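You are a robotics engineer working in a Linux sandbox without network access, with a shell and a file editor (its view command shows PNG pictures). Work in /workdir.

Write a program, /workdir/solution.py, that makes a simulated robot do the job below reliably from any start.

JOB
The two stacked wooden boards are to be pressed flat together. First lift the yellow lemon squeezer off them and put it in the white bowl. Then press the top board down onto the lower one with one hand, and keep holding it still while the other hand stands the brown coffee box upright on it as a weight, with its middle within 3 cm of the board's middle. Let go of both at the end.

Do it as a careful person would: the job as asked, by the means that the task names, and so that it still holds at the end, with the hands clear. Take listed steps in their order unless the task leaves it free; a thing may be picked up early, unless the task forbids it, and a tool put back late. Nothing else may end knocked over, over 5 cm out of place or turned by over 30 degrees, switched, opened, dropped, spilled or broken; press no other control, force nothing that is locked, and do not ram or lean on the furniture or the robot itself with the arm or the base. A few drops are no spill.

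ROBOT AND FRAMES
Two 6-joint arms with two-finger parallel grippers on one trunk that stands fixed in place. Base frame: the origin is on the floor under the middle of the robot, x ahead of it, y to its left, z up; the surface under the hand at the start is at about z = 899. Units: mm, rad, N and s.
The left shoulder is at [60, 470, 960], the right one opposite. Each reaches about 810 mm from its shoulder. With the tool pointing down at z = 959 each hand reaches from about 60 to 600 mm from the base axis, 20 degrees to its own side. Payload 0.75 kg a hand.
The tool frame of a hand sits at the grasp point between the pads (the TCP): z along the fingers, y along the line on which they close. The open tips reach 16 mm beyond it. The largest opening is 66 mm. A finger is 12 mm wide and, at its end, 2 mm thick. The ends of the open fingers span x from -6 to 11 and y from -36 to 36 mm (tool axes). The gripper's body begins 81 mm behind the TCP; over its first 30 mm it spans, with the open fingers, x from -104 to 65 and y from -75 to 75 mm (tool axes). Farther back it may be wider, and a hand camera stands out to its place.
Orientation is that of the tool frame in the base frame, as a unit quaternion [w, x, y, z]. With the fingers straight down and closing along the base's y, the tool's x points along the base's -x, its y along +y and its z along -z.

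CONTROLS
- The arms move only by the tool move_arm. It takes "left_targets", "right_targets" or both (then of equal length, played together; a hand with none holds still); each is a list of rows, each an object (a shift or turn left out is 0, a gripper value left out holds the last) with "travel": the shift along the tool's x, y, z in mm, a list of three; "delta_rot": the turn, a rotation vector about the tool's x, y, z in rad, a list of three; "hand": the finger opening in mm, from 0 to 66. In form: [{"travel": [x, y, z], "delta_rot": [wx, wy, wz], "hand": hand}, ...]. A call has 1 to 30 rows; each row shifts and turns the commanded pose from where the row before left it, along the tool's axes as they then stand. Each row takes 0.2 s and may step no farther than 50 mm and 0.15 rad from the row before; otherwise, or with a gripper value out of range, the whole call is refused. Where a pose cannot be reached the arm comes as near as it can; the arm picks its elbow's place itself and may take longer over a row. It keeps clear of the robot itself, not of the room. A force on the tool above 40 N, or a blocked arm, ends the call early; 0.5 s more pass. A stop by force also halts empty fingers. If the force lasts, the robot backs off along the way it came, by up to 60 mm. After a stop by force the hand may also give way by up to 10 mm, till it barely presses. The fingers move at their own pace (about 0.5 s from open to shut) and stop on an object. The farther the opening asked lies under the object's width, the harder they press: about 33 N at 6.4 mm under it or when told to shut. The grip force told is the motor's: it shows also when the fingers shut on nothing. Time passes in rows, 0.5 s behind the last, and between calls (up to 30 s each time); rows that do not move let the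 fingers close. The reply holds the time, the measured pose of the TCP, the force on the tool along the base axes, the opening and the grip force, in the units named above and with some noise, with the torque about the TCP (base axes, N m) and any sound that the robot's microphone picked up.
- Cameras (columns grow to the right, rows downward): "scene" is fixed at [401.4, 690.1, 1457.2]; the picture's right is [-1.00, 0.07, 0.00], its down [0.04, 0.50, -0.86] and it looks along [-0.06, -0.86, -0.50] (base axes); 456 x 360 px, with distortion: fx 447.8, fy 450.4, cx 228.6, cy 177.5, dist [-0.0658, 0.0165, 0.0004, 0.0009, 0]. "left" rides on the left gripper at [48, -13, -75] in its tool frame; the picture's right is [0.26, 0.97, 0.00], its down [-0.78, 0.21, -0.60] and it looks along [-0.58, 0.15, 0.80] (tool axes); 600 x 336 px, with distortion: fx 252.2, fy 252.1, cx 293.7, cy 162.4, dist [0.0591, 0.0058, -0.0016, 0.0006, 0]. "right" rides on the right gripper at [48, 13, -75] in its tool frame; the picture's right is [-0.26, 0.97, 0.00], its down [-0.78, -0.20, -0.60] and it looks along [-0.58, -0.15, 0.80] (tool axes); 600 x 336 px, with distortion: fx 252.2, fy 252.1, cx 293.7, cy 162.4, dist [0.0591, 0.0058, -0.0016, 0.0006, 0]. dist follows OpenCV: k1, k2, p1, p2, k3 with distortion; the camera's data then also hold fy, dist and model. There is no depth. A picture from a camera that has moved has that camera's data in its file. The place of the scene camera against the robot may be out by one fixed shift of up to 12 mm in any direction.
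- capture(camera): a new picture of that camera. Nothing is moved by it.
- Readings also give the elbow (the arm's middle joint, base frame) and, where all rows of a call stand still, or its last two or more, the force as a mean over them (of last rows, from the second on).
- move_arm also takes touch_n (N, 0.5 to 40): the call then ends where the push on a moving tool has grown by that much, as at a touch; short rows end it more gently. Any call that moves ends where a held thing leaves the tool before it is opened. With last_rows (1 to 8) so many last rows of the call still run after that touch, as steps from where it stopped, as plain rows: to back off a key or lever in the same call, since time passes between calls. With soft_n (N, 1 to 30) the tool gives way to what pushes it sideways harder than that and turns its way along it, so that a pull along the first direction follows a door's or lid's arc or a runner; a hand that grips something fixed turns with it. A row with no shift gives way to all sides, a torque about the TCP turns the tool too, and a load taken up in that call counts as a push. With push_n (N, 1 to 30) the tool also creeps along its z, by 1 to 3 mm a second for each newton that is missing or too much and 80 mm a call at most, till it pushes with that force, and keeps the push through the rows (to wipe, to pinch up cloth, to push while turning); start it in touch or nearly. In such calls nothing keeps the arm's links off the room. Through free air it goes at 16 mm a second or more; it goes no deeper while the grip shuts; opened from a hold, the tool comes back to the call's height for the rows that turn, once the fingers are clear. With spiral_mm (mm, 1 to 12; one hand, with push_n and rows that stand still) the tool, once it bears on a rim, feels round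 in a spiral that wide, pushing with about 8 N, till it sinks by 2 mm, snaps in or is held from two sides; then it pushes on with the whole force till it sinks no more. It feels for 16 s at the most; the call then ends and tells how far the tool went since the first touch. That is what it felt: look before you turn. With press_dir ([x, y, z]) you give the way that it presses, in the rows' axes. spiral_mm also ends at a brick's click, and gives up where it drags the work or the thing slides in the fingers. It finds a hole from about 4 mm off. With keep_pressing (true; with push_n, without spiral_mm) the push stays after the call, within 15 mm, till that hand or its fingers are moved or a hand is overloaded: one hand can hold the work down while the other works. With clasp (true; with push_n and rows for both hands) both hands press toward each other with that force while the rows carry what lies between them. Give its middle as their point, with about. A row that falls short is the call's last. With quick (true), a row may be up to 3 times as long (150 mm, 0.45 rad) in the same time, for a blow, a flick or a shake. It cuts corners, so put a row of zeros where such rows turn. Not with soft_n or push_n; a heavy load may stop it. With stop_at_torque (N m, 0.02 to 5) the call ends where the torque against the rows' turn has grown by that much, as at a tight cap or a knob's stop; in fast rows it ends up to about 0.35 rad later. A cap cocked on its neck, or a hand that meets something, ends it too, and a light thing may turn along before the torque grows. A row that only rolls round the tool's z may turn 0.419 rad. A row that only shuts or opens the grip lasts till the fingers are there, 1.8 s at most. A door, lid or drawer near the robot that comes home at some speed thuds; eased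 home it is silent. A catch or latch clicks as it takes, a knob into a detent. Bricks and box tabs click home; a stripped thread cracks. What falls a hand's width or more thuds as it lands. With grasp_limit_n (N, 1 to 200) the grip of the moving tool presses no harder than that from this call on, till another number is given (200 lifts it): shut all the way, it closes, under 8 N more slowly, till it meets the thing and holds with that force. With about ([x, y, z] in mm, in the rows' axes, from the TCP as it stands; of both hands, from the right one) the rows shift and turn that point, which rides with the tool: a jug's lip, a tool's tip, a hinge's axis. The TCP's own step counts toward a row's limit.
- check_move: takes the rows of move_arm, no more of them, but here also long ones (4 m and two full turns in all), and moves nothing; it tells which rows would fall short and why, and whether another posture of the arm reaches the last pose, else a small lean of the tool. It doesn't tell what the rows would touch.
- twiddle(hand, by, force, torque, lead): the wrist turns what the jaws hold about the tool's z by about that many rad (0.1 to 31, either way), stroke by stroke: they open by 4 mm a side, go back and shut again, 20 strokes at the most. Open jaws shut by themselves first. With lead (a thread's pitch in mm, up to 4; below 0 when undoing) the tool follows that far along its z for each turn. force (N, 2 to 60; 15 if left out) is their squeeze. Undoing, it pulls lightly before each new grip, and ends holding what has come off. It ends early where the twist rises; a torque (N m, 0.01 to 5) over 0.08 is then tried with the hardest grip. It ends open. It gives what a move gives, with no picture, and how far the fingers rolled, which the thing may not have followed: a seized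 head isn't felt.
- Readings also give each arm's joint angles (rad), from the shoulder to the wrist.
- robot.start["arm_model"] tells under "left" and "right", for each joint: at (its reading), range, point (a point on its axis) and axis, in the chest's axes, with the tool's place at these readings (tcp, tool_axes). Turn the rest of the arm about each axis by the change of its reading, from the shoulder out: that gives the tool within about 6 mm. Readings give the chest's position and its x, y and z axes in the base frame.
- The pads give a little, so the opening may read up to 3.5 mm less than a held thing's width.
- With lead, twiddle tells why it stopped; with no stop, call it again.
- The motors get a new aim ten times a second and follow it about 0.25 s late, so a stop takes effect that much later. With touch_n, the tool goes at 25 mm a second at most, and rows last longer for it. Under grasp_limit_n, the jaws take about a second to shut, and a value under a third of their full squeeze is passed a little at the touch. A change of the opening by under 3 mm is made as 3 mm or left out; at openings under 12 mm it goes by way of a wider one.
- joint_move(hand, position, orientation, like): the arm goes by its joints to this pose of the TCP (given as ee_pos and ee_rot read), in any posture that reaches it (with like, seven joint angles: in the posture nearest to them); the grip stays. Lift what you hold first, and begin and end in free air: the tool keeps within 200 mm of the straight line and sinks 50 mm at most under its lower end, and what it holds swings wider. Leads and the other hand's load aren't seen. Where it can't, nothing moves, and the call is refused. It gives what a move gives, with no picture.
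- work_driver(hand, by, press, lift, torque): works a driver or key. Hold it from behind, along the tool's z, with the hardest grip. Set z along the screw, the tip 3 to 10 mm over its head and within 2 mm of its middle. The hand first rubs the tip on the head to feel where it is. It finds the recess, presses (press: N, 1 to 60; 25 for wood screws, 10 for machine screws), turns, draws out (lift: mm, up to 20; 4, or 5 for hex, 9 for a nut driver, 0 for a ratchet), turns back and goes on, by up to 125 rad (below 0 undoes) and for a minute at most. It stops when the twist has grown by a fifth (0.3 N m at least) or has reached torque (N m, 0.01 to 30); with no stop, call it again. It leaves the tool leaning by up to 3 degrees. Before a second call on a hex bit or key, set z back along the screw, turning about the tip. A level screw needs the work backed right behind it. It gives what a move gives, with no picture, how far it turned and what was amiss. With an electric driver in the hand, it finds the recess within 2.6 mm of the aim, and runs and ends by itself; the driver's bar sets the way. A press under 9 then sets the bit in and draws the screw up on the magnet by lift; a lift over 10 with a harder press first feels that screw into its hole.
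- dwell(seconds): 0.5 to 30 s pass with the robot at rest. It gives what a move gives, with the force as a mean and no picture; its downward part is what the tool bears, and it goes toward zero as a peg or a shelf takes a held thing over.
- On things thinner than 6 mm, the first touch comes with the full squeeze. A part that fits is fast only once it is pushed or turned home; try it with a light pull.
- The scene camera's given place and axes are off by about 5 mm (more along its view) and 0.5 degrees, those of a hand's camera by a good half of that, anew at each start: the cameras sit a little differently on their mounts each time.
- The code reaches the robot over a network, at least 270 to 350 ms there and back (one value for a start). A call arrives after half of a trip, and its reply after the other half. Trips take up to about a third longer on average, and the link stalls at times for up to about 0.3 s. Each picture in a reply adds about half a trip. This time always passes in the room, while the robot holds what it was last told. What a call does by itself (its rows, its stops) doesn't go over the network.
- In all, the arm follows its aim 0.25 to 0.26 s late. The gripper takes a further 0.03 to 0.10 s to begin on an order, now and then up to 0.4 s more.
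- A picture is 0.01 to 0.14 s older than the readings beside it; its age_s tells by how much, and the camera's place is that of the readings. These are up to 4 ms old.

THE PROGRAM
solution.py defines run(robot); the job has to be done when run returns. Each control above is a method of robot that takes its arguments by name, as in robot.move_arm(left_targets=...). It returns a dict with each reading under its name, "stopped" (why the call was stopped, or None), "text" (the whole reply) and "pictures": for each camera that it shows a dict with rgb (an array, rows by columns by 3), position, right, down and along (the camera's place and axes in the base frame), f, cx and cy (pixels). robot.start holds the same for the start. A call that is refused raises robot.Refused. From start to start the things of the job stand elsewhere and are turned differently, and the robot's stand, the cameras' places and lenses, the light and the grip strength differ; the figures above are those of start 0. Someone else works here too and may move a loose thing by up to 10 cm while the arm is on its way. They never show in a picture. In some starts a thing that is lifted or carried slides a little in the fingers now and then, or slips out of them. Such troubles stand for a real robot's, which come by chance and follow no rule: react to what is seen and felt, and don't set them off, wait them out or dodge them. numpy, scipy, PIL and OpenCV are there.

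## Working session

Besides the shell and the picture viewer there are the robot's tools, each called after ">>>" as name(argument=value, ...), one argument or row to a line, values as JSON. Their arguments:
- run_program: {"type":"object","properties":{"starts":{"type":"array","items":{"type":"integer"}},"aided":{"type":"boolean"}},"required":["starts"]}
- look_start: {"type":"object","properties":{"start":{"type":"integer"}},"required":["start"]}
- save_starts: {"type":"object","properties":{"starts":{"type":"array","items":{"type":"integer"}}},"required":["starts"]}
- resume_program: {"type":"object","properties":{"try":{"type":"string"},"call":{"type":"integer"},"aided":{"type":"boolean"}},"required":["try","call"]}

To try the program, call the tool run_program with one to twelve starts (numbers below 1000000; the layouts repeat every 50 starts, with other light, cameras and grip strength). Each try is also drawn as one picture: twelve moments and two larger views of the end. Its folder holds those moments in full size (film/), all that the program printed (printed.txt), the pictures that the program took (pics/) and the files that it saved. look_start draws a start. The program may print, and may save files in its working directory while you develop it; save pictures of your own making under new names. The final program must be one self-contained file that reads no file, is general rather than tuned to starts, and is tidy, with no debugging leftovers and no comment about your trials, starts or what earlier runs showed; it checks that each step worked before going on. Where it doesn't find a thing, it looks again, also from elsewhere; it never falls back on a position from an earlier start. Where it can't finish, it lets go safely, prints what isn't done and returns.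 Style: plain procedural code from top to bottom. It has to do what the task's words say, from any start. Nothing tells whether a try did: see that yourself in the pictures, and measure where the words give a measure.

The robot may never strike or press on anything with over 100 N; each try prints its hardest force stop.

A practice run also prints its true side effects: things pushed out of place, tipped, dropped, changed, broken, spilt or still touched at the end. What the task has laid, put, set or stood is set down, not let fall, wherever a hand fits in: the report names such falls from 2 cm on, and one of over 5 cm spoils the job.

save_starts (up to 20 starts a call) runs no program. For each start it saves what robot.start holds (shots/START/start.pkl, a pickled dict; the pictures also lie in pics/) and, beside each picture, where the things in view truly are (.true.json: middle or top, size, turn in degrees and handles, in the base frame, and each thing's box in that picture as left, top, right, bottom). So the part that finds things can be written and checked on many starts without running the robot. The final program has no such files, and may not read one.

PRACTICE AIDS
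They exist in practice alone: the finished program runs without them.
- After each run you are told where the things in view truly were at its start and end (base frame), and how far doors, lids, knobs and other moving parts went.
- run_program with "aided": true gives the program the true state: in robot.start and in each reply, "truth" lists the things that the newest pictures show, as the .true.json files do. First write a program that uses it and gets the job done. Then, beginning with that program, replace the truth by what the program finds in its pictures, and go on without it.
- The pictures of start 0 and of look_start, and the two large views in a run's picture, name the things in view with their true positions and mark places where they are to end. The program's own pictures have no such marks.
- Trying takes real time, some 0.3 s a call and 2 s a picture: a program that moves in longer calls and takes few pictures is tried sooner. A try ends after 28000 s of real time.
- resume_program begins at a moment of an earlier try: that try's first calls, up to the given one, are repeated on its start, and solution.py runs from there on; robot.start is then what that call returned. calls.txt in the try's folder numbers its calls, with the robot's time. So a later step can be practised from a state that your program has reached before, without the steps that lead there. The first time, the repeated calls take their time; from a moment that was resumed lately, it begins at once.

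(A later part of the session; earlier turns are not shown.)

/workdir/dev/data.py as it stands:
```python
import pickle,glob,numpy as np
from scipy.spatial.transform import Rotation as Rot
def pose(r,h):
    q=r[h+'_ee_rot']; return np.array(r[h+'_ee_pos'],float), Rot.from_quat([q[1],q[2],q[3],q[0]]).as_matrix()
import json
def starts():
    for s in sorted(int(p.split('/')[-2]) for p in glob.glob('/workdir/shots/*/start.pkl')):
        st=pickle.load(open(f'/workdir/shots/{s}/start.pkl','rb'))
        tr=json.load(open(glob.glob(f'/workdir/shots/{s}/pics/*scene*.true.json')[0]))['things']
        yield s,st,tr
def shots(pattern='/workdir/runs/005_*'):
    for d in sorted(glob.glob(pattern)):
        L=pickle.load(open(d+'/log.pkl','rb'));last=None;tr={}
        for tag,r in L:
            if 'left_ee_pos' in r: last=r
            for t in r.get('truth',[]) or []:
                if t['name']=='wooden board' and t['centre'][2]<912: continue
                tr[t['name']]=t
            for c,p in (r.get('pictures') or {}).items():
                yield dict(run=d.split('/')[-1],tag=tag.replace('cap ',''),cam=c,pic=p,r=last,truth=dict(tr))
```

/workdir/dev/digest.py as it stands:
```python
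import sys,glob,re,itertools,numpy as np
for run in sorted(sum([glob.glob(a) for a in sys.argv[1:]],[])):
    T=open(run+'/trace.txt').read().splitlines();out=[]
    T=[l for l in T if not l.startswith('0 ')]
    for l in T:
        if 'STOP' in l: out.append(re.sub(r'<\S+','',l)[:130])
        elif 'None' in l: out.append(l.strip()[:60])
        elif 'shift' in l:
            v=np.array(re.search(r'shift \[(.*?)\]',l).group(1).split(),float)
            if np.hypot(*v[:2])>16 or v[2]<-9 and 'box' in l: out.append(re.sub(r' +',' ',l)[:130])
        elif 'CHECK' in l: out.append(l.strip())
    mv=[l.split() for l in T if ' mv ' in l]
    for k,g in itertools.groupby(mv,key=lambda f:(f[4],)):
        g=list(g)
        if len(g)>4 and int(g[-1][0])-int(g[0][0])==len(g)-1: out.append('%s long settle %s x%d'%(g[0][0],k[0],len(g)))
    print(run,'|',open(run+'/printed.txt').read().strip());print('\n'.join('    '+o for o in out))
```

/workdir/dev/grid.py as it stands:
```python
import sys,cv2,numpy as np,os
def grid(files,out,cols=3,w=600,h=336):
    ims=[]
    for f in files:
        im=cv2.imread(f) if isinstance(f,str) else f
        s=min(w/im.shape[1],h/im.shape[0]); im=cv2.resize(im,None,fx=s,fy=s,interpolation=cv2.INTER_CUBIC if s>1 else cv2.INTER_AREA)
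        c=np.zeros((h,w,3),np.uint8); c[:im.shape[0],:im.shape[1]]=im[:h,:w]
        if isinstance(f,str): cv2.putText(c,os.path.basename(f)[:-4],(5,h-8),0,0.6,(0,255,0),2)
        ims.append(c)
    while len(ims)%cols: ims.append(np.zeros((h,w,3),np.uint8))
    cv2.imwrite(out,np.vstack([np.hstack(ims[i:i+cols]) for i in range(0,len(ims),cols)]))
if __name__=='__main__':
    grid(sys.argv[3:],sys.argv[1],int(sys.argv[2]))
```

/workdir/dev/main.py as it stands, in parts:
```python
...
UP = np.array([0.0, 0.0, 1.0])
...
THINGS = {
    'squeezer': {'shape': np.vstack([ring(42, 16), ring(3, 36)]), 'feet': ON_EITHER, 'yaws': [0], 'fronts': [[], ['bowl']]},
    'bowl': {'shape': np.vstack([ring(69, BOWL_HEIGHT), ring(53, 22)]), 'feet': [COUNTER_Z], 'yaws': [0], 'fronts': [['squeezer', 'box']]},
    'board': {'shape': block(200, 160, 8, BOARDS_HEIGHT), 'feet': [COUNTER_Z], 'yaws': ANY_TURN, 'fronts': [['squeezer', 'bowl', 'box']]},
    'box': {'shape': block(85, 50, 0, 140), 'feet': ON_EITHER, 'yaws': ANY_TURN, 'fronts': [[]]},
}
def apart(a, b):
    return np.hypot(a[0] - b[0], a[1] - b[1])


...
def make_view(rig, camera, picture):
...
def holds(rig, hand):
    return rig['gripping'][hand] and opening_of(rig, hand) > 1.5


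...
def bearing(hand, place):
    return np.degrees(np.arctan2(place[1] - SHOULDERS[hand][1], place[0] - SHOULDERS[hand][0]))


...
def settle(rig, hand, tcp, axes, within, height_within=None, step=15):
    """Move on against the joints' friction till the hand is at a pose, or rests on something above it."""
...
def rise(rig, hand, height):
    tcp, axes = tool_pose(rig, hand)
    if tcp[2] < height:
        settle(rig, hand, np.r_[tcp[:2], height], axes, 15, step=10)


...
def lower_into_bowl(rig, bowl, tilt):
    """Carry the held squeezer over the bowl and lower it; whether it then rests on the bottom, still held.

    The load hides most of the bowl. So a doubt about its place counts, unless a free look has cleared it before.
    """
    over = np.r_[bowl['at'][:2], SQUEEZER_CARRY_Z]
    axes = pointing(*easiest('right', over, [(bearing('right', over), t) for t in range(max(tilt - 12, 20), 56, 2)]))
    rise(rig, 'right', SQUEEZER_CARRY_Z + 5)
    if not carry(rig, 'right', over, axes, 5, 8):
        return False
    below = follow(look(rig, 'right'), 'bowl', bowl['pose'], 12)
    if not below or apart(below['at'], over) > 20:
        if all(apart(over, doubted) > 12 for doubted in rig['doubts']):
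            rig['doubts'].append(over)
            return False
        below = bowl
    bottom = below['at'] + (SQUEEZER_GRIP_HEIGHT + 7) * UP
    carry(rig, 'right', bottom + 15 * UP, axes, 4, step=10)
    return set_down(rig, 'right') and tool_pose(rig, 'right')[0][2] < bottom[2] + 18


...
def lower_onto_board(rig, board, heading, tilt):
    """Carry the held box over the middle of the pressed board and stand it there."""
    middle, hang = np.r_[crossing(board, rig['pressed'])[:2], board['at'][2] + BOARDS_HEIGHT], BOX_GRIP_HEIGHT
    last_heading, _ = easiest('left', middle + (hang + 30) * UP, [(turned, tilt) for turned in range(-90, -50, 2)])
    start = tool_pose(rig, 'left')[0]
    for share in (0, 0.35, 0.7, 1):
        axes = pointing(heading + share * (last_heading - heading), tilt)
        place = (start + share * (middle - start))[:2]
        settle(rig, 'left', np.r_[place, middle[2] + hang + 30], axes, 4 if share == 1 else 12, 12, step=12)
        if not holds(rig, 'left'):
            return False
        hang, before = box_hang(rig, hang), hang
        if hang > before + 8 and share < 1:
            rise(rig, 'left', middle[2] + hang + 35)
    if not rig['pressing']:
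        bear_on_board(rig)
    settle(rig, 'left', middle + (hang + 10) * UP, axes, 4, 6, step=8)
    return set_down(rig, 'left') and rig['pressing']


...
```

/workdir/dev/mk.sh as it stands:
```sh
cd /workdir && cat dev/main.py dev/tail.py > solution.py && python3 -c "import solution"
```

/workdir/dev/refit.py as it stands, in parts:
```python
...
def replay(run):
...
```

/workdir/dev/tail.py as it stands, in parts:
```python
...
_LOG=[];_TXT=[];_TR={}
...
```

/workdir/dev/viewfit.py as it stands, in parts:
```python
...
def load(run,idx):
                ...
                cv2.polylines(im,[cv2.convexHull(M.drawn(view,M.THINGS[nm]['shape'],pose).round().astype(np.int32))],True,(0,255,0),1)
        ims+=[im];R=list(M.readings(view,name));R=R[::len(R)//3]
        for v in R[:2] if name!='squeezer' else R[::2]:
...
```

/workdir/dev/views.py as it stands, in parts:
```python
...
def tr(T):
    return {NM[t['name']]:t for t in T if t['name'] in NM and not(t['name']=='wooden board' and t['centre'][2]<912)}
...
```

```bash
cd /workdir && export OMP_NUM_THREADS=1 OPENBLAS_NUM_THREADS=1 && python3 - <<'E'
s=open('dev/main.py').read()
def rep(a,b,n=1):
    global s
    assert s.count(a)==n,(a,s.count(a))
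    s=s.replace(a,b)
rep("carry(rig, 'right', over, axes, 5, 8):","carry(rig, 'right', over, axes, 5, 8, step=25):")
rep("middle + (hang + 30) * UP, [(turned","middle + (hang + 38) * UP, [(turned")
rep("""        settle(rig, 'left', np.r_[place, middle[2] + hang + 30], axes, 4 if share == 1 else 12, 12, step=12)
        if not holds(rig, 'left'):
            return False""","""        if not carry(rig, 'left', np.r_[place, middle[2] + hang + 38], axes, 4 if share == 1 else 12, 12, step=12):
            return False""")
rep("rise(rig, 'left', middle[2] + hang + 35)","rise(rig, 'left', middle[2] + hang + 43)")
open('dev/main.py','w').write(s)
E
cat > dev/fake2.py <<'E'

# staged events, keyed by the bowl's true x
def _key(): return {476:'tilt',419:'tilt',472:'refuse_box',408:'refuse_sq',457:'box_moved',502:'bowl_moved'}[int(round([t for t in _LOG[0][1]['truth'] if 'bowl' in t['name']][0]['centre'][0]))]
_easiest=easiest;_seek=seek;_once=[];_bh=box_hang;_carry=carry
def easiest(hand,tcp,choices):
    if _key()=='tilt' and _sys._getframe(1).f_code.co_name=='take_squeezer': choices=choices[-1:]
    return _easiest(hand,tcp,choices)
def seek(rig,hand,name):
    f=_seek(rig,hand,name)
    if f and _key()==name+'_moved' and not _once:
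        _once.append(1);f['pose'][:2]+=(-55,-40) if name=='bowl' else (60,50);_TXT.append('STOP staged move')
    return f
def box_hang(rig,h):
    _once.append(1)
    if _key()=='refuse_box' and len(_once)==2: raise rig['robot'].Refused('staged')
    return _bh(rig,h)
def carry(rig,*a,**k):
    r=_carry(rig,*a,**k)
    if _key()=='refuse_sq' and not _once: _once.append(1);raise rig['robot'].Refused('staged')
    return r
E
cat dev/main.py dev/tail.py dev/fake2.py > solution.py; python3 -c "import solution"; python3 - <<'E'
import sys;sys.path.insert(0,'/workdir/dev')
import main as M,numpy as np
for p in((440,0),(440,50),(490,0),(490,50),(493,80),(520,70),(548,88)):
    pl=np.array([*p,950.]);print(p,M.easiest('right',pl,[(M.bearing('right',pl),t) for t in range(20,56,2)]))
E
```

```text
(440, 0) (np.float64(51.04409216224111), 20)
(440, 50) (np.float64(53.84181456019167), 30)
(490, 0) (np.float64(47.544804379813094), 28)
(490, 50) (np.float64(50.41186915231703), 38)
(493, 80) (np.float64(51.78760618630614), 46)
(520, 70) (np.float64(49.573921259900864), 50)
(548, 88) (np.float64(48.82861690999665), 54)
```

>>> run_program(
  starts=[153,161,164,152,156,216],
  aided=true,
)

```text
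start 153: the program ran to its end; ended at 158 s after 90 calls; force stops 0; side effects: none; picture: runs/019_start153/film.png
truly, at the start (base frame, mm): lemon squeezer middle [490.0, 50.0, 942.0], turned 90.0 degrees; cereal bowl middle [476.0, -122.0, 930.0], turned -91.0 degrees; wooden board middle [490.0, 50.0, 918.0], turned 180.0 degrees; ground coffee box middle [440.0, 270.0, 970.0], turned 90.0 degrees; wooden board middle [490.0, 50.0, 906.0], turned 180.0 degrees; kitchen timer dial middle [438.0, -280.0, 932.0], turned to 0.0 degrees (shut 0.0, open 327.0); kitchen timer middle [438.0, -280.0, 912.0], turned -90.0 degrees; bread roll middle [518.0, 380.0, 923.0]; egg middle [411.0, 560.0, 924.0], turned -121.0 degrees
truly, at the end (base frame, mm): lemon squeezer middle [475.0, -123.0, 925.0], turned 86.0 degrees; cereal bowl middle [475.0, -124.0, 930.0], turned -89.0 degrees; wooden board middle [492.0, 51.0, 918.0], turned -180.0 degrees; ground coffee box middle [493.0, 48.0, 994.0], turned 92.0 degrees; wooden board middle [491.0, 50.0, 906.0], turned -180.0 degrees; kitchen timer dial middle [438.0, -280.0, 932.0], turned to 0.0 degrees (shut 0.0, open 327.0); bread roll middle [518.0, 380.0, 923.0]; kitchen timer middle [438.0, -280.0, 912.0], turned -90.0 degrees; red mug middle [700.0, -179.0, 946.0], turned -85.0 degrees; dinner plate middle [738.0, 200.0, 912.0], turned -93.0 degrees; egg middle [411.0, 560.0, 924.0], turned -121.0 degrees; cloth drawer middle [562.0, 205.0, 737.0], slid to -0.0 (shut 0.0, open 408.0)
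truly, parts that move: kitchen timer dial turns from 0 (shut) to 327 (open) degrees: 0 at the start, 0 to 0 on the way, 0 at the end; dishwasher start button slides from 0 (shut) to 2 (open) mm: -0 at the start, -0 to -0 on the way, -0 at the end; mini oven temperature dial turns from 0 (shut) to 270 (open) degrees: -0 at the start, -0 to -0 on the way, -0 at the end; sandwich press plate turns from 0 (shut) to 100 (open) degrees: -0 at the start, -0 to -0 on the way, -0 at the end; cloth drawer slides from 0 (shut) to 408 (open) mm: -0 at the start, -0 to -0 on the way, -0 at the end; mini oven timer dial turns from 0 (shut) to 270 (open) degrees: -0 at the start, -0 to -0 on the way, -0 at the end

start 161: the program ran to its end; ended at 118 s after 65 calls; force stops 0; side effects: none; picture: runs/019_start161/film.png
truly, at the start (base frame, mm): lemon squeezer middle [440.0, 0.0, 942.0], turned 90.0 degrees; cereal bowl middle [419.0, -177.0, 930.0], turned -97.0 degrees; wooden board middle [440.0, 0.0, 918.0], turned -180.0 degrees; ground coffee box middle [500.0, 213.0, 970.0], turned 90.0 degrees; wooden board middle [440.0, 0.0, 906.0], turned -180.0 degrees; kitchen timer dial middle [388.0, -330.0, 932.0], turned to 0.0 degrees (shut 0.0, open 327.0); kitchen timer middle [388.0, -330.0, 912.0], turned -90.0 degrees; bread roll middle [468.0, 330.0, 923.0]; red mug middle [650.0, -228.0, 946.0], turned -85.0 degrees
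truly, at the end (base frame, mm): lemon squeezer middle [419.0, -177.0, 925.0], turned 80.0 degrees; cereal bowl middle [419.0, -177.0, 930.0], turned -96.0 degrees; wooden board middle [442.0, 1.0, 918.0], turned -180.0 degrees; ground coffee box middle [447.0, -4.0, 994.0], turned 88.0 degrees; wooden board middle [441.0, 1.0, 906.0], turned -180.0 degrees; bread roll middle [468.0, 330.0, 923.0]; kitchen timer dial middle [388.0, -330.0, 932.0], turned to 0.0 degrees (shut 0.0, open 327.0); kitchen timer middle [388.0, -330.0, 912.0], turned -90.0 degrees; dinner plate middle [688.0, 150.0, 912.0], turned -93.0 degrees; red mug middle [650.0, -228.0, 946.0], turned -85.0 degrees; egg middle [361.0, 510.0, 924.0], turned -121.0 degrees; cloth drawer middle [512.0, 155.0, 737.0], slid to -0.0 (shut 0.0, open 408.0)
truly, parts that move: kitchen timer dial turns from 0 (shut) to 327 (open) degrees: 0 at the start, 0 to 0 on the way, 0 at the end; mini oven temperature dial turns from 0 (shut) to 270 (open) degrees: 0 at the start, 0 to 0 on the way, 0 at the end; mini oven timer dial turns from 0 (shut) to 270 (open) degrees: -0 at the start, -0 to -0 on the way, -0 at the end; dishwasher start button slides from 0 (shut) to 2 (open) mm: -0 at the start, -0 to -0 on the way, -0 at the end; sandwich press plate turns from 0 (shut) to 100 (open) degrees: -0 at the start, -0 to -0 on the way, -0 at the end; cloth drawer slides from 0 (shut) to 408 (open) mm: -0 at the start, -0 to -0 on the way, -0 at the end

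start 164: the program ran to its end; ended at 116 s after 59 calls; force stops 0; side effects: none; picture: runs/019_start164/film.png
truly, at the start (base frame, mm): lemon squeezer middle [440.0, 50.0, 942.0], turned 90.0 degrees; cereal bowl middle [472.0, -127.0, 930.0], turned 100.0 degrees; wooden board middle [440.0, 50.0, 918.0], turned 180.0 degrees; ground coffee box middle [481.0, 255.0, 970.0], turned 90.0 degrees; kitchen timer dial middle [388.0, -280.0, 932.0], turned to 0.0 degrees (shut 0.0, open 327.0); kitchen timer middle [388.0, -280.0, 912.0], turned -90.0 degrees; wooden board middle [440.0, 50.0, 906.0], turned 180.0 degrees; bread roll middle [468.0, 380.0, 923.0]; red mug middle [650.0, -179.0, 946.0], turned -85.0 degrees
truly, at the end (base frame, mm): lemon squeezer middle [470.0, -127.0, 925.0], turned 83.0 degrees; cereal bowl middle [471.0, -127.0, 930.0], turned 99.0 degrees; wooden board middle [441.0, 52.0, 918.0], turned -180.0 degrees; ground coffee box middle [466.0, 177.0, 970.0], turned 93.0 degrees; bread roll middle [468.0, 380.0, 923.0]; wooden board middle [440.0, 51.0, 906.0], turned -180.0 degrees; dinner plate middle [688.0, 200.0, 912.0], turned -93.0 degrees; kitchen timer dial middle [388.0, -280.0, 932.0], turned to 0.0 degrees (shut 0.0, open 327.0); kitchen timer middle [388.0, -280.0, 912.0], turned -90.0 degrees; cloth drawer middle [512.0, 205.0, 737.0], slid to -0.0 (shut 0.0, open 408.0); egg middle [361.0, 560.0, 924.0], turned -121.0 degrees; small egg tray middle [358.0, 580.0, 911.0], turned -90.0 degrees; egg middle [362.0, 607.0, 924.0], turned -154.0 degrees; mini oven temperature dial middle [451.0, 668.0, 1092.0], turned to -0.0 degrees (shut 0.0, open 270.0); red mug middle [650.0, -179.0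, 946.0], turned -85.0 degrees; mini oven timer dial middle [451.0, 668.0, 994.0], turned to -0.0 degrees (shut 0.0, open 270.0)
truly, parts that move: kitchen timer dial turns from 0 (shut) to 327 (open) degrees: 0 at the start, 0 to 0 on the way, 0 at the end; mini oven temperature dial turns from 0 (shut) to 270 (open) degrees: -0 at the start, -0 to -0 on the way, -0 at the end; dishwasher start button slides from 0 (shut) to 2 (open) mm: -0 at the start, -0 to -0 on the way, -0 at the end; mini oven timer dial turns from 0 (shut) to 270 (open) degrees: -0 at the start, -0 to -0 on the way, -0 at the end; sandwich press plate turns from 0 (shut) to 100 (open) degrees: -0 at the start, -0 to -0 on the way, -0 at the end; cloth drawer slides from 0 (shut) to 408 (open) mm: -0 at the start, -0 to -0 on the way, -0 at the end
A move was refused: staged
Not done: stand the coffee box on the middle of the board

start 152: the program ran to its end; ended at 45 s after 24 calls; force stops 0; side effects: lemon squeezer was let fall 4 cm into its place; picture: runs/019_start152/film.png
truly, at the start (base frame, mm): lemon squeezer middle [440.0, 50.0, 942.0], turned 90.0 degrees; cereal bowl middle [408.0, -145.0, 930.0], turned 1.0 degrees; wooden board middle [440.0, 50.0, 918.0], turned 180.0 degrees; ground coffee box middle [322.0, 330.0, 970.0], turned 90.0 degrees; wooden board middle [440.0, 50.0, 906.0], turned 180.0 degrees; kitchen timer dial middle [388.0, -280.0, 932.0], turned to 0.0 degrees (shut 0.0, open 327.0); bread roll middle [468.0, 380.0, 923.0]; kitchen timer middle [388.0, -280.0, 912.0], turned -90.0 degrees; egg middle [361.0, 560.0, 924.0], turned -121.0 degrees; red mug middle [650.0, -179.0, 946.0], turned -85.0 degrees; small egg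 tray middle [358.0, 580.0, 911.0], turned -90.0 degrees; cloth drawer middle [512.0, 205.0, 737.0], slid to -0.0 (shut 0.0, open 408.0)
truly, at the end (base frame, mm): lemon squeezer middle [493.0, 12.0, 942.0], turned 92.0 degrees; cereal bowl middle [408.0, -145.0, 930.0], turned 1.0 degrees; wooden board middle [440.0, 50.0, 918.0], turned -180.0 degrees; ground coffee box middle [322.0, 330.0, 970.0], turned 90.0 degrees; wooden board middle [440.0, 50.0, 906.0], turned -180.0 degrees; red mug middle [650.0, -179.0, 946.0], turned -85.0 degrees; bread roll middle [468.0, 380.0, 923.0]; kitchen timer middle [388.0, -280.0, 912.0], turned -90.0 degrees; egg middle [361.0, 560.0, 924.0], turned -121.0 degrees; small egg tray middle [358.0, 580.0, 911.0], turned -90.0 degrees; egg middle [362.0, 607.0, 924.0], turned -154.0 degrees; dinner plate middle [688.0, 200.0, 912.0], turned -93.0 degrees; mini oven temperature dial middle [451.0, 668.0, 1092.0], turned to -0.0 degrees (shut 0.0, open 270.0); mini oven timer dial middle [451.0, 668.0, 994.0], turned to -0.0 degrees (shut 0.0, open 270.0)
truly, parts that move: kitchen timer dial turns from 0 (shut) to 327 (open) degrees: 0 at the start, 0 to 0 on the way, 0 at the end; cloth drawer slides from 0 (shut) to 408 (open) mm: -0 at the start, -0 to -0 on the way, -0 at the end; mini oven temperature dial turns from 0 (shut) to 270 (open) degrees: -0 at the start, -0 to -0 on the way, -0 at the end; mini oven timer dial turns from 0 (shut) to 270 (open) degrees: -0 at the start, -0 to -0 on the way, -0 at the end; sandwich press plate turns from 0 (shut) to 100 (open) degrees: -0 at the start, -0 to -0 on the way, -0 at the end
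A move was refused: staged
Not done: put the lemon squeezer in the bowl
Not done: press the top board down
Not done: stand the coffee box on the middle of the board

start 156: the program ran to its end; ended at 146 s after 82 calls; force stops 0; side effects: none; picture: runs/019_start156/film.png
truly, at the start (base frame, mm): lemon squeezer middle [440.0, 0.0, 942.0], turned 90.0 degrees; cereal bowl middle [457.0, -186.0, 930.0], turned 166.0 degrees; wooden board middle [440.0, 0.0, 918.0], turned -180.0 degrees; ground coffee box middle [379.0, 240.0, 970.0], turned 90.0 degrees; wooden board middle [440.0, 0.0, 906.0], turned -180.0 degrees; kitchen timer middle [388.0, -330.0, 912.0], turned -90.0 degrees; bread roll middle [468.0, 330.0, 923.0]; red mug middle [650.0, -228.0, 946.0], turned -85.0 degrees; egg middle [361.0, 510.0, 924.0], turned -121.0 degrees
truly, at the end (base frame, mm): lemon squeezer middle [456.0, -187.0, 925.0], turned 67.0 degrees; cereal bowl middle [457.0, -186.0, 930.0], turned 166.0 degrees; wooden board middle [442.0, 2.0, 918.0], turned 180.0 degrees; ground coffee box middle [449.0, 0.0, 994.0], turned 86.0 degrees; wooden board middle [441.0, 1.0, 906.0], turned 180.0 degrees; bread roll middle [468.0, 330.0, 923.0]; kitchen timer dial middle [388.0, -330.0, 932.0], turned to 0.0 degrees (shut 0.0, open 327.0); kitchen timer middle [388.0, -330.0, 912.0], turned -90.0 degrees; dinner plate middle [688.0, 150.0, 912.0], turned -93.0 degrees; red mug middle [650.0, -228.0, 946.0], turned -85.0 degrees; cloth drawer middle [512.0, 155.0, 737.0], slid to -0.0 (shut 0.0, open 408.0)
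truly, parts that move: dishwasher start button slides from 0 (shut) to 2 (open) mm: -0 at the start, -0 to -0 on the way, -0 at the end; sandwich press plate turns from 0 (shut) to 100 (open) degrees: -0 at the start, -0 to -0 on the way, -0 at the end; kitchen timer dial turns from 0 (shut) to 327 (open) degrees: 0 at the start, 0 to 0 on the way, 0 at the end; cloth drawer slides from 0 (shut) to 408 (open) mm: -0 at the start, -0 to -0 on the way, -0 at the end; mini oven door turns from 0 (shut) to 88 (open) degrees: -0 at the start, -0 to -0 on the way, -0 at the end

start 216: the program ran to its end; ended at 166 s after 91 calls; force stops 0; side effects: none; picture: runs/019_start216/film.png
truly, at the start (base frame, mm): lemon squeezer middle [440.0, 0.0, 942.0], turned 90.0 degrees; cereal bowl middle [502.0, -183.0, 930.0], turned 168.0 degrees; wooden board middle [440.0, 0.0, 918.0], turned 180.0 degrees; ground coffee box middle [504.0, 220.0, 970.0], turned 90.0 degrees; wooden board middle [440.0, 0.0, 906.0], turned 180.0 degrees; kitchen timer dial middle [388.0, -330.0, 932.0], turned to 0.0 degrees (shut 0.0, open 327.0); kitchen timer middle [388.0, -330.0, 912.0], turned -90.0 degrees; bread roll middle [468.0, 330.0, 923.0]; red mug middle [650.0, -229.0, 946.0], turned -85.0 degrees
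truly, at the end (base frame, mm): cereal bowl middle [502.0, -184.0, 930.0], turned 168.0 degrees; wooden board middle [442.0, 2.0, 918.0], turned -180.0 degrees; ground coffee box middle [437.0, -10.0, 994.0], turned 91.0 degrees; wooden board middle [441.0, 1.0, 906.0], turned -180.0 degrees; bread roll middle [468.0, 330.0, 923.0]; kitchen timer dial middle [388.0, -330.0, 932.0], turned to 0.0 degrees (shut 0.0, open 327.0); kitchen timer middle [388.0, -330.0, 912.0], turned -90.0 degrees; dinner plate middle [688.0, 150.0, 912.0], turned -93.0 degrees; red mug middle [650.0, -229.0, 946.0], turned -85.0 degrees; cloth drawer middle [512.0, 155.0, 737.0], slid to -0.0 (shut 0.0, open 408.0)
truly, parts that move: kitchen timer dial turns from 0 (shut) to 327 (open) degrees: 0 at the start, 0 to 0 on the way, 0 at the end; dishwasher start button slides from 0 (shut) to 2 (open) mm: -0 at the start, -0 to -0 on the way, -0 at the end; sandwich press plate turns from 0 (shut) to 100 (open) degrees: -0 at the start, -0 to -0 on the way, -0 at the end; cloth drawer slides from 0 (shut) to 408 (open) mm: -0 at the start, -0 to -0 on the way, -0 at the end
```

```bash
cd /workdir && python3 dev/digest.py 'runs/019*'; for s in 152; do cut -c1-150 runs/019_start$s/trace.txt | sed -n 14,60p | sed 's/<put_squeezer_in_bowl//; s/ box\[.*//'; done; echo; cut -c1-150 runs/019_start153/trace.txt | sed -n 19,62p | sed 's/<put_squeezer_in_bowl//; s/ box\[.*//'; grep " cap " runs/019_start216/trace.txt | cut -c1-110 | tail -12
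```

```text
runs/019_start152 | A move was refused: staged
Not done: put the lemon squeezer in the bowl
Not done: press the top board down
Not done: stand the coffee box on the middle of the board
    8 follow squeezer at [475 18 922] yaw -24 lean [ 0.2 -1.4] seen 0.75 score 0.73 shift [ 39.6 -32.5 -1.3] err [-4 4 -2]
    22   mv r t41 rise:419 [476, 18, 1025] F[-17, -19, -9] w0.0  STOP stopped in row 8 (right hand): the held thing left the tool; the
runs/019_start153 | 
    11     follow squeezer None
    21     follow squeezer None
    CHECK measured [ 2. -3.] true [ 1. -3.]
runs/019_start156 | 
    8 follow squeezer at [391 23 922] yaw -12 lean [-0. -0.6] seen 0.59 score 0.62 shift [-45.1 23. 2.2] err [-2 -4 -2]
    STOP staged move
    51 follow box at [397 270 897] yaw 89 lean [-0.2 0.8] seen 0.47 score 0.32 shift [-50.8 -13. -0.6] err [18 30 -3]
    63     follow box None
    66     follow box None
    68 follow box at [419 78 961] yaw -85 lean [-0.8 0.1] seen 0.08 score 0.02 shift [-10.3 12.4 -1. ] err [-10 4 -2]
    70     follow box None
    CHECK measured [ 7. -3.] true [ 7. -2.]
runs/019_start161 | 
    CHECK measured [ 5. -7.] true [ 4. -6.]
runs/019_start164 | A move was refused: staged
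Not done: stand the coffee box on the middle of the board

runs/019_start216 | 
    STOP staged move
    16     follow bowl None
    CHECK measured [  0. -10.] true [ -5. -12.]
2   mv r t9 seek:448<seek:758 [325, -197, 1117] F[10, 11, 8] w66.0   
3 cap right seek:449<seek:758 squeezer[440, 50, 942] t0
3     find bowl at [ 399 -147  904] yaw -12 lean [ 1.4 -1.4] seen 1.00 score 0.97 err [-9 -2  4]
4   mv r t12 seek:448<seek:758 [349, -51, 1109] F[-10, -16, -9] w66.0   
5 cap right seek:449<seek:758 squeezer[440, 50, 942] t0
5     find squeezer at [435  51 923] yaw -23 lean [ 0.9 -0.9] seen 1.00 score 0.96 err [-5  1 -1]
6   mv r t14 take_squeezer:486:542 [350, -50, 1110] F[-8, -13, -7] w52.0   
7   mv r t16 close_in:466<take_squeezer:488 [406, 14, 995] F[2, 4, 7] w52.0   
8 cap right close_in:467<take_squeezer:488 squeezer[479, 14, 942] t0
8     follow squeezer at [475  18 922] yaw -24 lean [ 0.2 -1.4] seen 0.75 score 0.73 shift [ 39.6 -32.5  -1.3] err [-4  4 -2]
9   mv r t19 rise:419:551 [407, 14, 1033] F[-13, -17, -8] w52.0   
10   mv r t21 put_squeezer_in_bowl:552 [406, 14, 1033] F[-3, -2, -2] w66.0   
11   mv r t24 seek:448<seek:758 [324, -194, 1111] F[9, 12, 6] w66.0   
12 cap right seek:449<seek:758 squeezer[479, 14, 942] t0
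12     find bowl at [ 399 -147  903] yaw -118 lean [ 1.3 -1.6] seen 1.00 score 0.96 err [-9 -2  3]
13   mv r t26 seek:448<seek:758 [383, -66, 1107] F[-13, -17, -12] w66.0   
14 cap right seek:449<seek:758 squeezer[479, 14, 942] t0
14     find squeezer at [474  15 924] yaw -16 lean [ 0.8 -1. ] seen 1.00 score 0.96 err [-5  1  0]
15   mv r t28 take_squeezer:486:542 [383, -66, 1107] F[-2, -3, 1] w52.0   
16   mv r t31 close_in:466<take_squeezer:488 [441, -20, 998] F[1, 3, 7] w52.0   
17 cap right close_in:467<take_squeezer:488 squeezer[479, 14, 942] t0
17     follow squeezer at [475  18 923] yaw -16 lean [ 0.3 -1.3] seen 0.83 score 0.89 shift [ 1.5  2.5 -0.7] err [-4  4 -1]
18   mv r t33 close_in:466<take_squeezer:488 [469, 9, 962] F[-17, -19, -6] w52.0   
19 cap right close_in:467<take_squeezer:488 squeezer[479, 14, 942] t0
19     follow squeezer at [476  18 922] yaw -15 lean [ 0.7 -1.4] seen 0.68 score 0.79 shift [ 0.7  0.4 -1. ] err [-3  4 -2]
20   mv r t35 close_in:475<take_squeezer:488 [477, 18, 949] F[-18, -21, -5] w52.0   
21   mv r t37 take_squeezer:489:542 [477, 19, 948] F[-18, -20, 1] w37.5   
22   mv r t41 rise:419<lower_into_bowl:502 [476, 18, 1025] F[-17, -19, -9] w0.0  STOP stopped in row 8 (right hand): the held thing left the tool; the
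23   mv r t44 back_off:424<let_go:679 [446, -16, 1099] F[0, 0, -8] w0.0   
24   mv r t45 back_off:424<let_go:679 [442, -22, 1126] F[15, 18, 9] w0.0   

5     find squeezer at [484  54 922] yaw 8 lean [ 0.8 -1.6] seen 1.00 score 0.96 err [-6  4 -2]
6   mv r t15 take_squeezer:486:542 [396, -35, 1103] F[-12, -15, -9] w52.1   
7   mv r t18 close_in:466<take_squeezer:488 [445, 9, 974] F[2, 3, 7] w52.1   
8 cap right close_in:467<take_squeezer:488 squeezer[490, 50, 942] t0
8     follow squeezer at [487  55 924] yaw 8 lean [-0.8 -1.7] seen 0.92 score 0.51 shift [3.1 1.  1.6] err [-3  5  0]
9   mv r t20 close_in:466<take_squeezer:488 [480, 46, 961] F[-13, -16, -1] w52.1   
10   mv r t22 close_in:466<take_squeezer:488 [480, 47, 963] F[-12, -14, -3] w52.1   
11 cap right close_in:467<take_squeezer:488 squeezer[490, 50, 942] t0
11     follow squeezer None
12   mv r t25 rise:419:551 [482, 48, 1015] F[0, 0, -9] w52.1   
13   mv r t26 rise:419:551 [480, 46, 1039] F[-1, 0, -9] w52.1   
14   mv r t28 put_squeezer_in_bowl:552 [481, 46, 1041] F[4, 4, -7] w66.0   
15   mv r t30 seek:448<seek:758 [386, -169, 1122] F[0, 0, -7] w66.0   
16 cap right seek:449<seek:758 squeezer[490, 50, 942] t0
16     find bowl at [ 466 -120  901] yaw -17 lean [ 0.7 -2.5] seen 1.00 score 0.97 err [-10   2   1]
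17   mv r t33 seek:448<seek:758 [389, -46, 1107] F[-5, -7, -2] w66.0   
18 cap right seek:449<seek:758 squeezer[490, 50, 942] t0
18     find squeezer at [484  53 921] yaw -8 lean [ 0.9 -1.7] seen 1.00 score 0.96 err [-6  3 -3]
19   mv r t35 take_squeezer:486:542 [389, -46, 1107] F[-12, -16, -10] w52.1   
20   mv r t38 close_in:466<take_squeezer:488 [445, 9, 972] F[1, 2, 6] w52.1   
21 cap right close_in:467<take_squeezer:488 squeezer[490, 50, 942] t0
21     follow squeezer None
22   mv r t41 rise:419:551 [444, 10, 1008] F[0, 0, -9] w52.1   
23   mv r t43 rise:419:551 [445, 8, 1041] F[1, 2, -6] w52.1   
24   mv r t44 put_squeezer_in_bowl:552 [445, 8, 1041] F[2, 4, -6] w66.0   
25   mv r t47 seek:448<seek:758 [385, -169, 1128] F[-6, -5, -10] w66.0   
26 cap right seek:449<seek:758 squeezer[490, 50, 942] t0
26     find bowl at [ 465 -120  901] yaw -6 lean [ 0.8 -2.7] seen 1.00 score 0.96 err [-11   2   1]
27   mv r t50 seek:448<seek:758 [391, -42, 1105] F[-13, -18, -10] w66.0   
28 cap right seek:449<seek:758 squeezer[490, 50, 942] t0
28     find squeezer at [485  54 922] yaw 9 lean [ 0.8 -1.5] seen 1.00 score 0.96 err [-5  4 -2]
29   mv r t51 take_squeezer:486:542 [392, -40, 1105] F[-8, -10, -5] w52.1   
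30   mv r t54 close_in:466<take_squeezer:488 [445, 9, 972] F[1, 3, 6] w52.1   
31 cap right close_in:467<take_squeezer:488 squeezer[490, 50, 942] t0
31     follow squeezer at [488  55 923] yaw 9 lean [-1.  -1.4] seen 0.97 score 0.48 shift [3.2 1.6 1.2] err [-2  5 -1]
32   mv r t57 close_in:466<take_squeezer:488 [480, 46, 960] F[-13, -17, -1] w52.1   
33   mv r t58 close_in:466<take_squeezer:488 [482, 48, 966] F[-12, -17, -2] w52.1   
34 cap right close_in:467<take_squeezer:488 squeezer[490, 50, 942] t0
34     follow squeezer at [487  54 922] yaw 6 lean [-0.3 -1.9] seen 0.93 score 0.48 shift [-0.4 -1.7 -0.7] err [-3  4 -2]
35   mv r t61 close_in:475<take_squeezer:488 [486, 54, 950] F[-13, -14, 2] w52.1   
36   mv r t62 close_in:475<take_squeezer:488 [488, 54, 950] F[-12, -16, 4] w51.8   
37   mv r t63 close_in:475<take_squeezer:488 [489, 54, 950] F[-9, -12, 2] w51.8   
38   mv r t64 take_squeezer:489:542 [490, 54, 948] F[-12, -14, 0] w35.6   
39   mv r t67 rise:419<lower_into_bowl:502 [490, 55, 985] F[0, 1, -10] w35.6   
51 cap right seek:449<seek:758 squeezer[502, -185, 925] t0 box[504, 220, 970] t0
53 cap right seek:449<seek:758 squeezer[502, -185, 925] t0 box[504, 220, 970] t0
55 cap right press_board:584 squeezer[502, -185, 925] t0 box[504, 220, 970] t0
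60 cap left seek:449<seek:758 squeezer[502, -185, 925] t0 box[504, 220, 970] t0
62 cap left seek:449<seek:758 squeezer[502, -185, 925] t0 box[504, 220, 970] t0
65 cap left close_in:467<take_box:605 squeezer[502, -185, 925] t0 box[504, 220, 970] t0
68 cap left close_in:467<take_box:605 squeezer[502, -185, 925] t0 box[504, 220, 970] t0
74 cap left box_hang:617<box_hang:765 squeezer[502, -185, 925] t0 box[506, 219, 1016] t1
76 cap left box_hang:617<box_hang:765 squeezer[502, -185, 925] t0 box[480, 142, 1024] t1
79 cap left box_hang:617<box_hang:765 squeezer[502, -185, 925] t0 box[453, 63, 1029] t2
81 cap left box_hang:617<box_hang:765 squeezer[502, -185, 925] t0 box[431, -1, 1024] t2
88 cap left box_on_middle:644<stand_box_on_board:666 squeezer[502, -185, 925] t0 box[437, -10, 994] t0
```

```bash
cd /workdir && export OMP_NUM_THREADS=1 OPENBLAS_NUM_THREADS=1 && sed -i 's#R=R\[::len(R)//3\]#R=R[::len(R)//4]#' dev/viewfit.py && python3 dev/viewfit.py dev/t.png squeezer 019_start153:8 019_start153:11
```

```text
(no output)
```

View /workdir/dev/t.png

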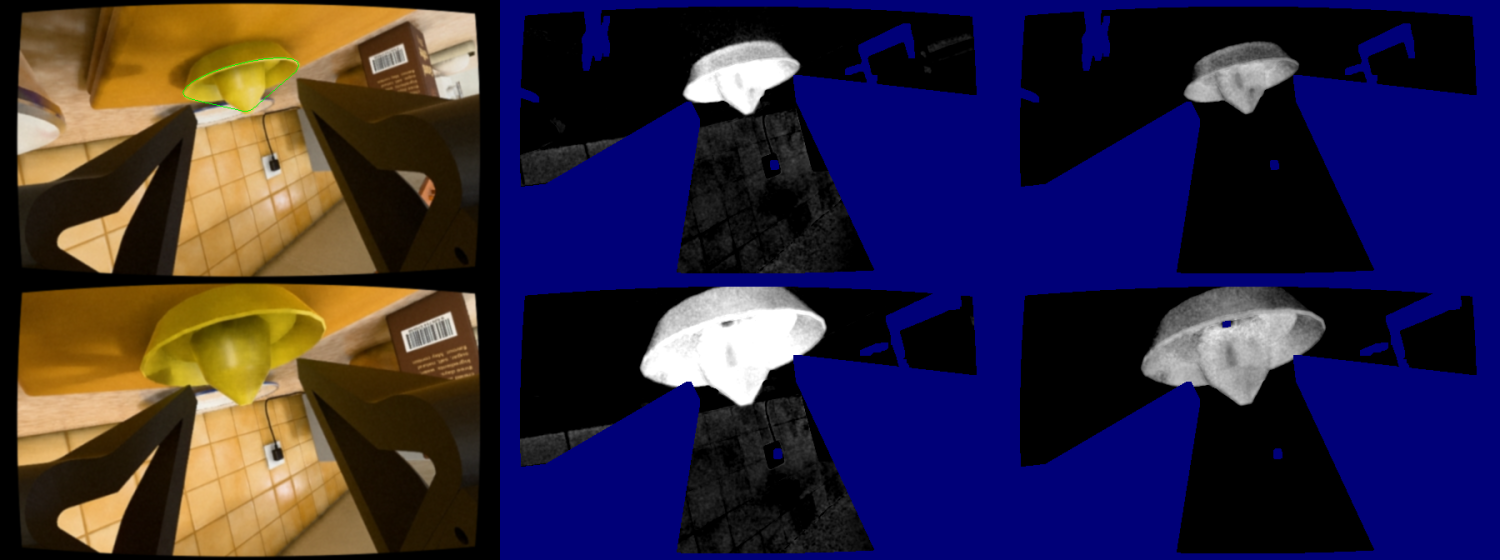

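```bash
cd /workdir && export OMP_NUM_THREADS=1 OPENBLAS_NUM_THREADS=1 && cat > dev/sqshape.py <<'E'
import sys,glob,pickle,json,numpy as np,cv2
sys.path.insert(0,'dev')
import main as M
from refit import replay
from views import tr
from multiprocessing import Pool
cv2.setNumThreads(1)
R=M.ring;V=np.vstack
SH={'now':V([R(42,16),R(3,36)]),'b30':V([R(42,16),R(3,36),R(30,0)]),'b33':V([R(42,16),R(3,36),R(33,0)]),'b36':V([R(42,16),R(3,36),R(36,0)]),'b33notip':V([R(42,16),R(33,0)]),'b35notip':V([R(42,16),R(35,0)])}
def job(d):
    out=[];F=pickle.load(open(d+'/fits.pkl','rb'))
    for i,w,c,rig,p,r in replay(d):
        for j,fn,nm,a,k,pose in F:
            t=tr(r['truth']).get('squeezer')
            if j==i and nm=='squeezer' and c=='right' and i<52 and t and t['tilt']<5:
                T=np.array([*t['centre'][:2],t['foot_top_z'][0]])
                if a and M.apart(a[0],T)>25: continue
                view=M.make_view(rig,c,p);o=[];s=view['eye']-T-[0,0,16]
                for key,sh in SH.items():
                    M.THINGS[nm]['shape']=sh;f=getattr(M,fn)(view,nm,*a,**k)
                    e=f and f['at']-T
                    u=-s[:2]/np.linalg.norm(s[:2])
                    o.append([f['score']/np.sqrt(f['seen']),e[:2]@u,e[0]*u[1]-e[1]*u[0],e[2]] if f else [np.nan]*4)
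                out.append((fn,np.degrees(np.arctan2(s[2],np.hypot(*s[:2]))),o))
    return out
with Pool(2) as P: o=sum(P.map(job,glob.glob('runs/01[01389]*'),1),[])
np.set_printoptions(precision=2,suppress=True,linewidth=200)
for g,lo,hi in(('find',0,90),('follow',0,27),('follow',27,38),('follow',38,90)):
    X=np.array([x for k,e,x in o if k==g and lo<=e<hi])
    for i,k in enumerate(SH): print(g,lo,len(X),k.ljust(9),'fail',np.isnan(X[:,i,0]).sum(),'q',np.nanpercentile(X[:,i,0],[5,50]),'mean',np.nanmean(X[:,i,1:],0),'std',np.nanstd(X[:,i,1:],0))
E
time python3 dev/sqshape.py
```

```text
find 0 66 now       fail 3 q [0.89 0.96] mean [-2.08 -1.73 -1.55] std [3.14 6.03 5.16]
find 0 66 b30       fail 3 q [0.89 0.96] mean [-2.09 -1.73 -1.48] std [3.18 5.99 5.14]
find 0 66 b33       fail 3 q [0.89 0.95] mean [-1.31 -1.73 -1.62] std [3.5  6.07 5.32]
find 0 66 b36       fail 3 q [0.84 0.94] mean [ 2.56 -1.6  -2.08] std [5.62 6.55 5.36]
find 0 66 b33notip  fail 3 q [0.89 0.95] mean [-1.3  -1.73 -1.64] std [3.46 6.07 5.3 ]
find 0 66 b35notip  fail 3 q [0.86 0.95] mean [ 0.81 -1.65 -1.88] std [4.54 6.32 5.5 ]
follow 0 10 now       fail 2 q [0.49 0.74] mean [ 0.5  -2.   -1.92] std [1.14 2.61 1.95]
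follow 0 10 b30       fail 1 q [0.6  0.74] mean [-1.55 -2.59 -0.23] std [1.5  2.52 2.53]
follow 0 10 b33       fail 0 q [0.67 0.73] mean [ 0.43 -2.58  0.12] std [1.99 2.66 1.59]
follow 0 10 b36       fail 2 q [0.56 0.67] mean [ 7.66 -1.89 -1.38] std [5.83 3.87 3.53]
follow 0 10 b33notip  fail 0 q [0.64 0.79] mean [ 1.55 -2.06 -0.86] std [4.39 3.88 3.36]
follow 0 10 b35notip  fail 0 q [0.62 0.71] mean [ 4.34 -2.3  -0.89] std [4.56 3.6  2.44]
follow 27 34 now       fail 0 q [0.79 0.93] mean [-0.41  0.05 -3.12] std [1.35 4.68 3.38]
follow 27 34 b30       fail 0 q [0.75 0.88] mean [-0.73  0.02 -3.  ] std [1.82 4.71 3.57]
follow 27 34 b33       fail 0 q [0.77 0.82] mean [-0.08 -0.03 -2.71] std [1.64 4.73 3.49]
follow 27 34 b36       fail 0 q [0.66 0.76] mean [ 3.41  0.87 -2.73] std [4.45 5.54 4.45]
follow 27 34 b33notip  fail 0 q [0.77 0.84] mean [-0.13 -0.01 -2.8 ] std [1.59 4.74 3.47]
follow 27 34 b35notip  fail 0 q [0.64 0.77] mean [ 2.1   0.73 -2.53] std [3.78 5.46 4.31]
follow 38 60 now       fail 0 q [0.93 0.97] mean [-0.55 -1.51 -1.82] std [1.59 3.73 2.33]
follow 38 60 b30       fail 0 q [0.93 0.97] mean [-0.54 -1.52 -1.82] std [1.59 3.73 2.33]
follow 38 60 b33       fail 0 q [0.91 0.97] mean [-0.44 -1.54 -1.86] std [1.57 3.75 2.42]
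follow 38 60 b36       fail 0 q [0.72 0.82] mean [ 0.76 -1.47 -1.39] std [2.59 3.78 2.5 ]
follow 38 60 b33notip  fail 0 q [0.91 0.97] mean [-0.44 -1.54 -1.86] std [1.57 3.75 2.42]
follow 38 60 b35notip  fail 0 q [0.77 0.88] mean [ 0.09 -1.55 -1.62] std [1.98 3.8  2.36]
real	1m4.243s
user	2m0.936s
sys	0m0.681s
```

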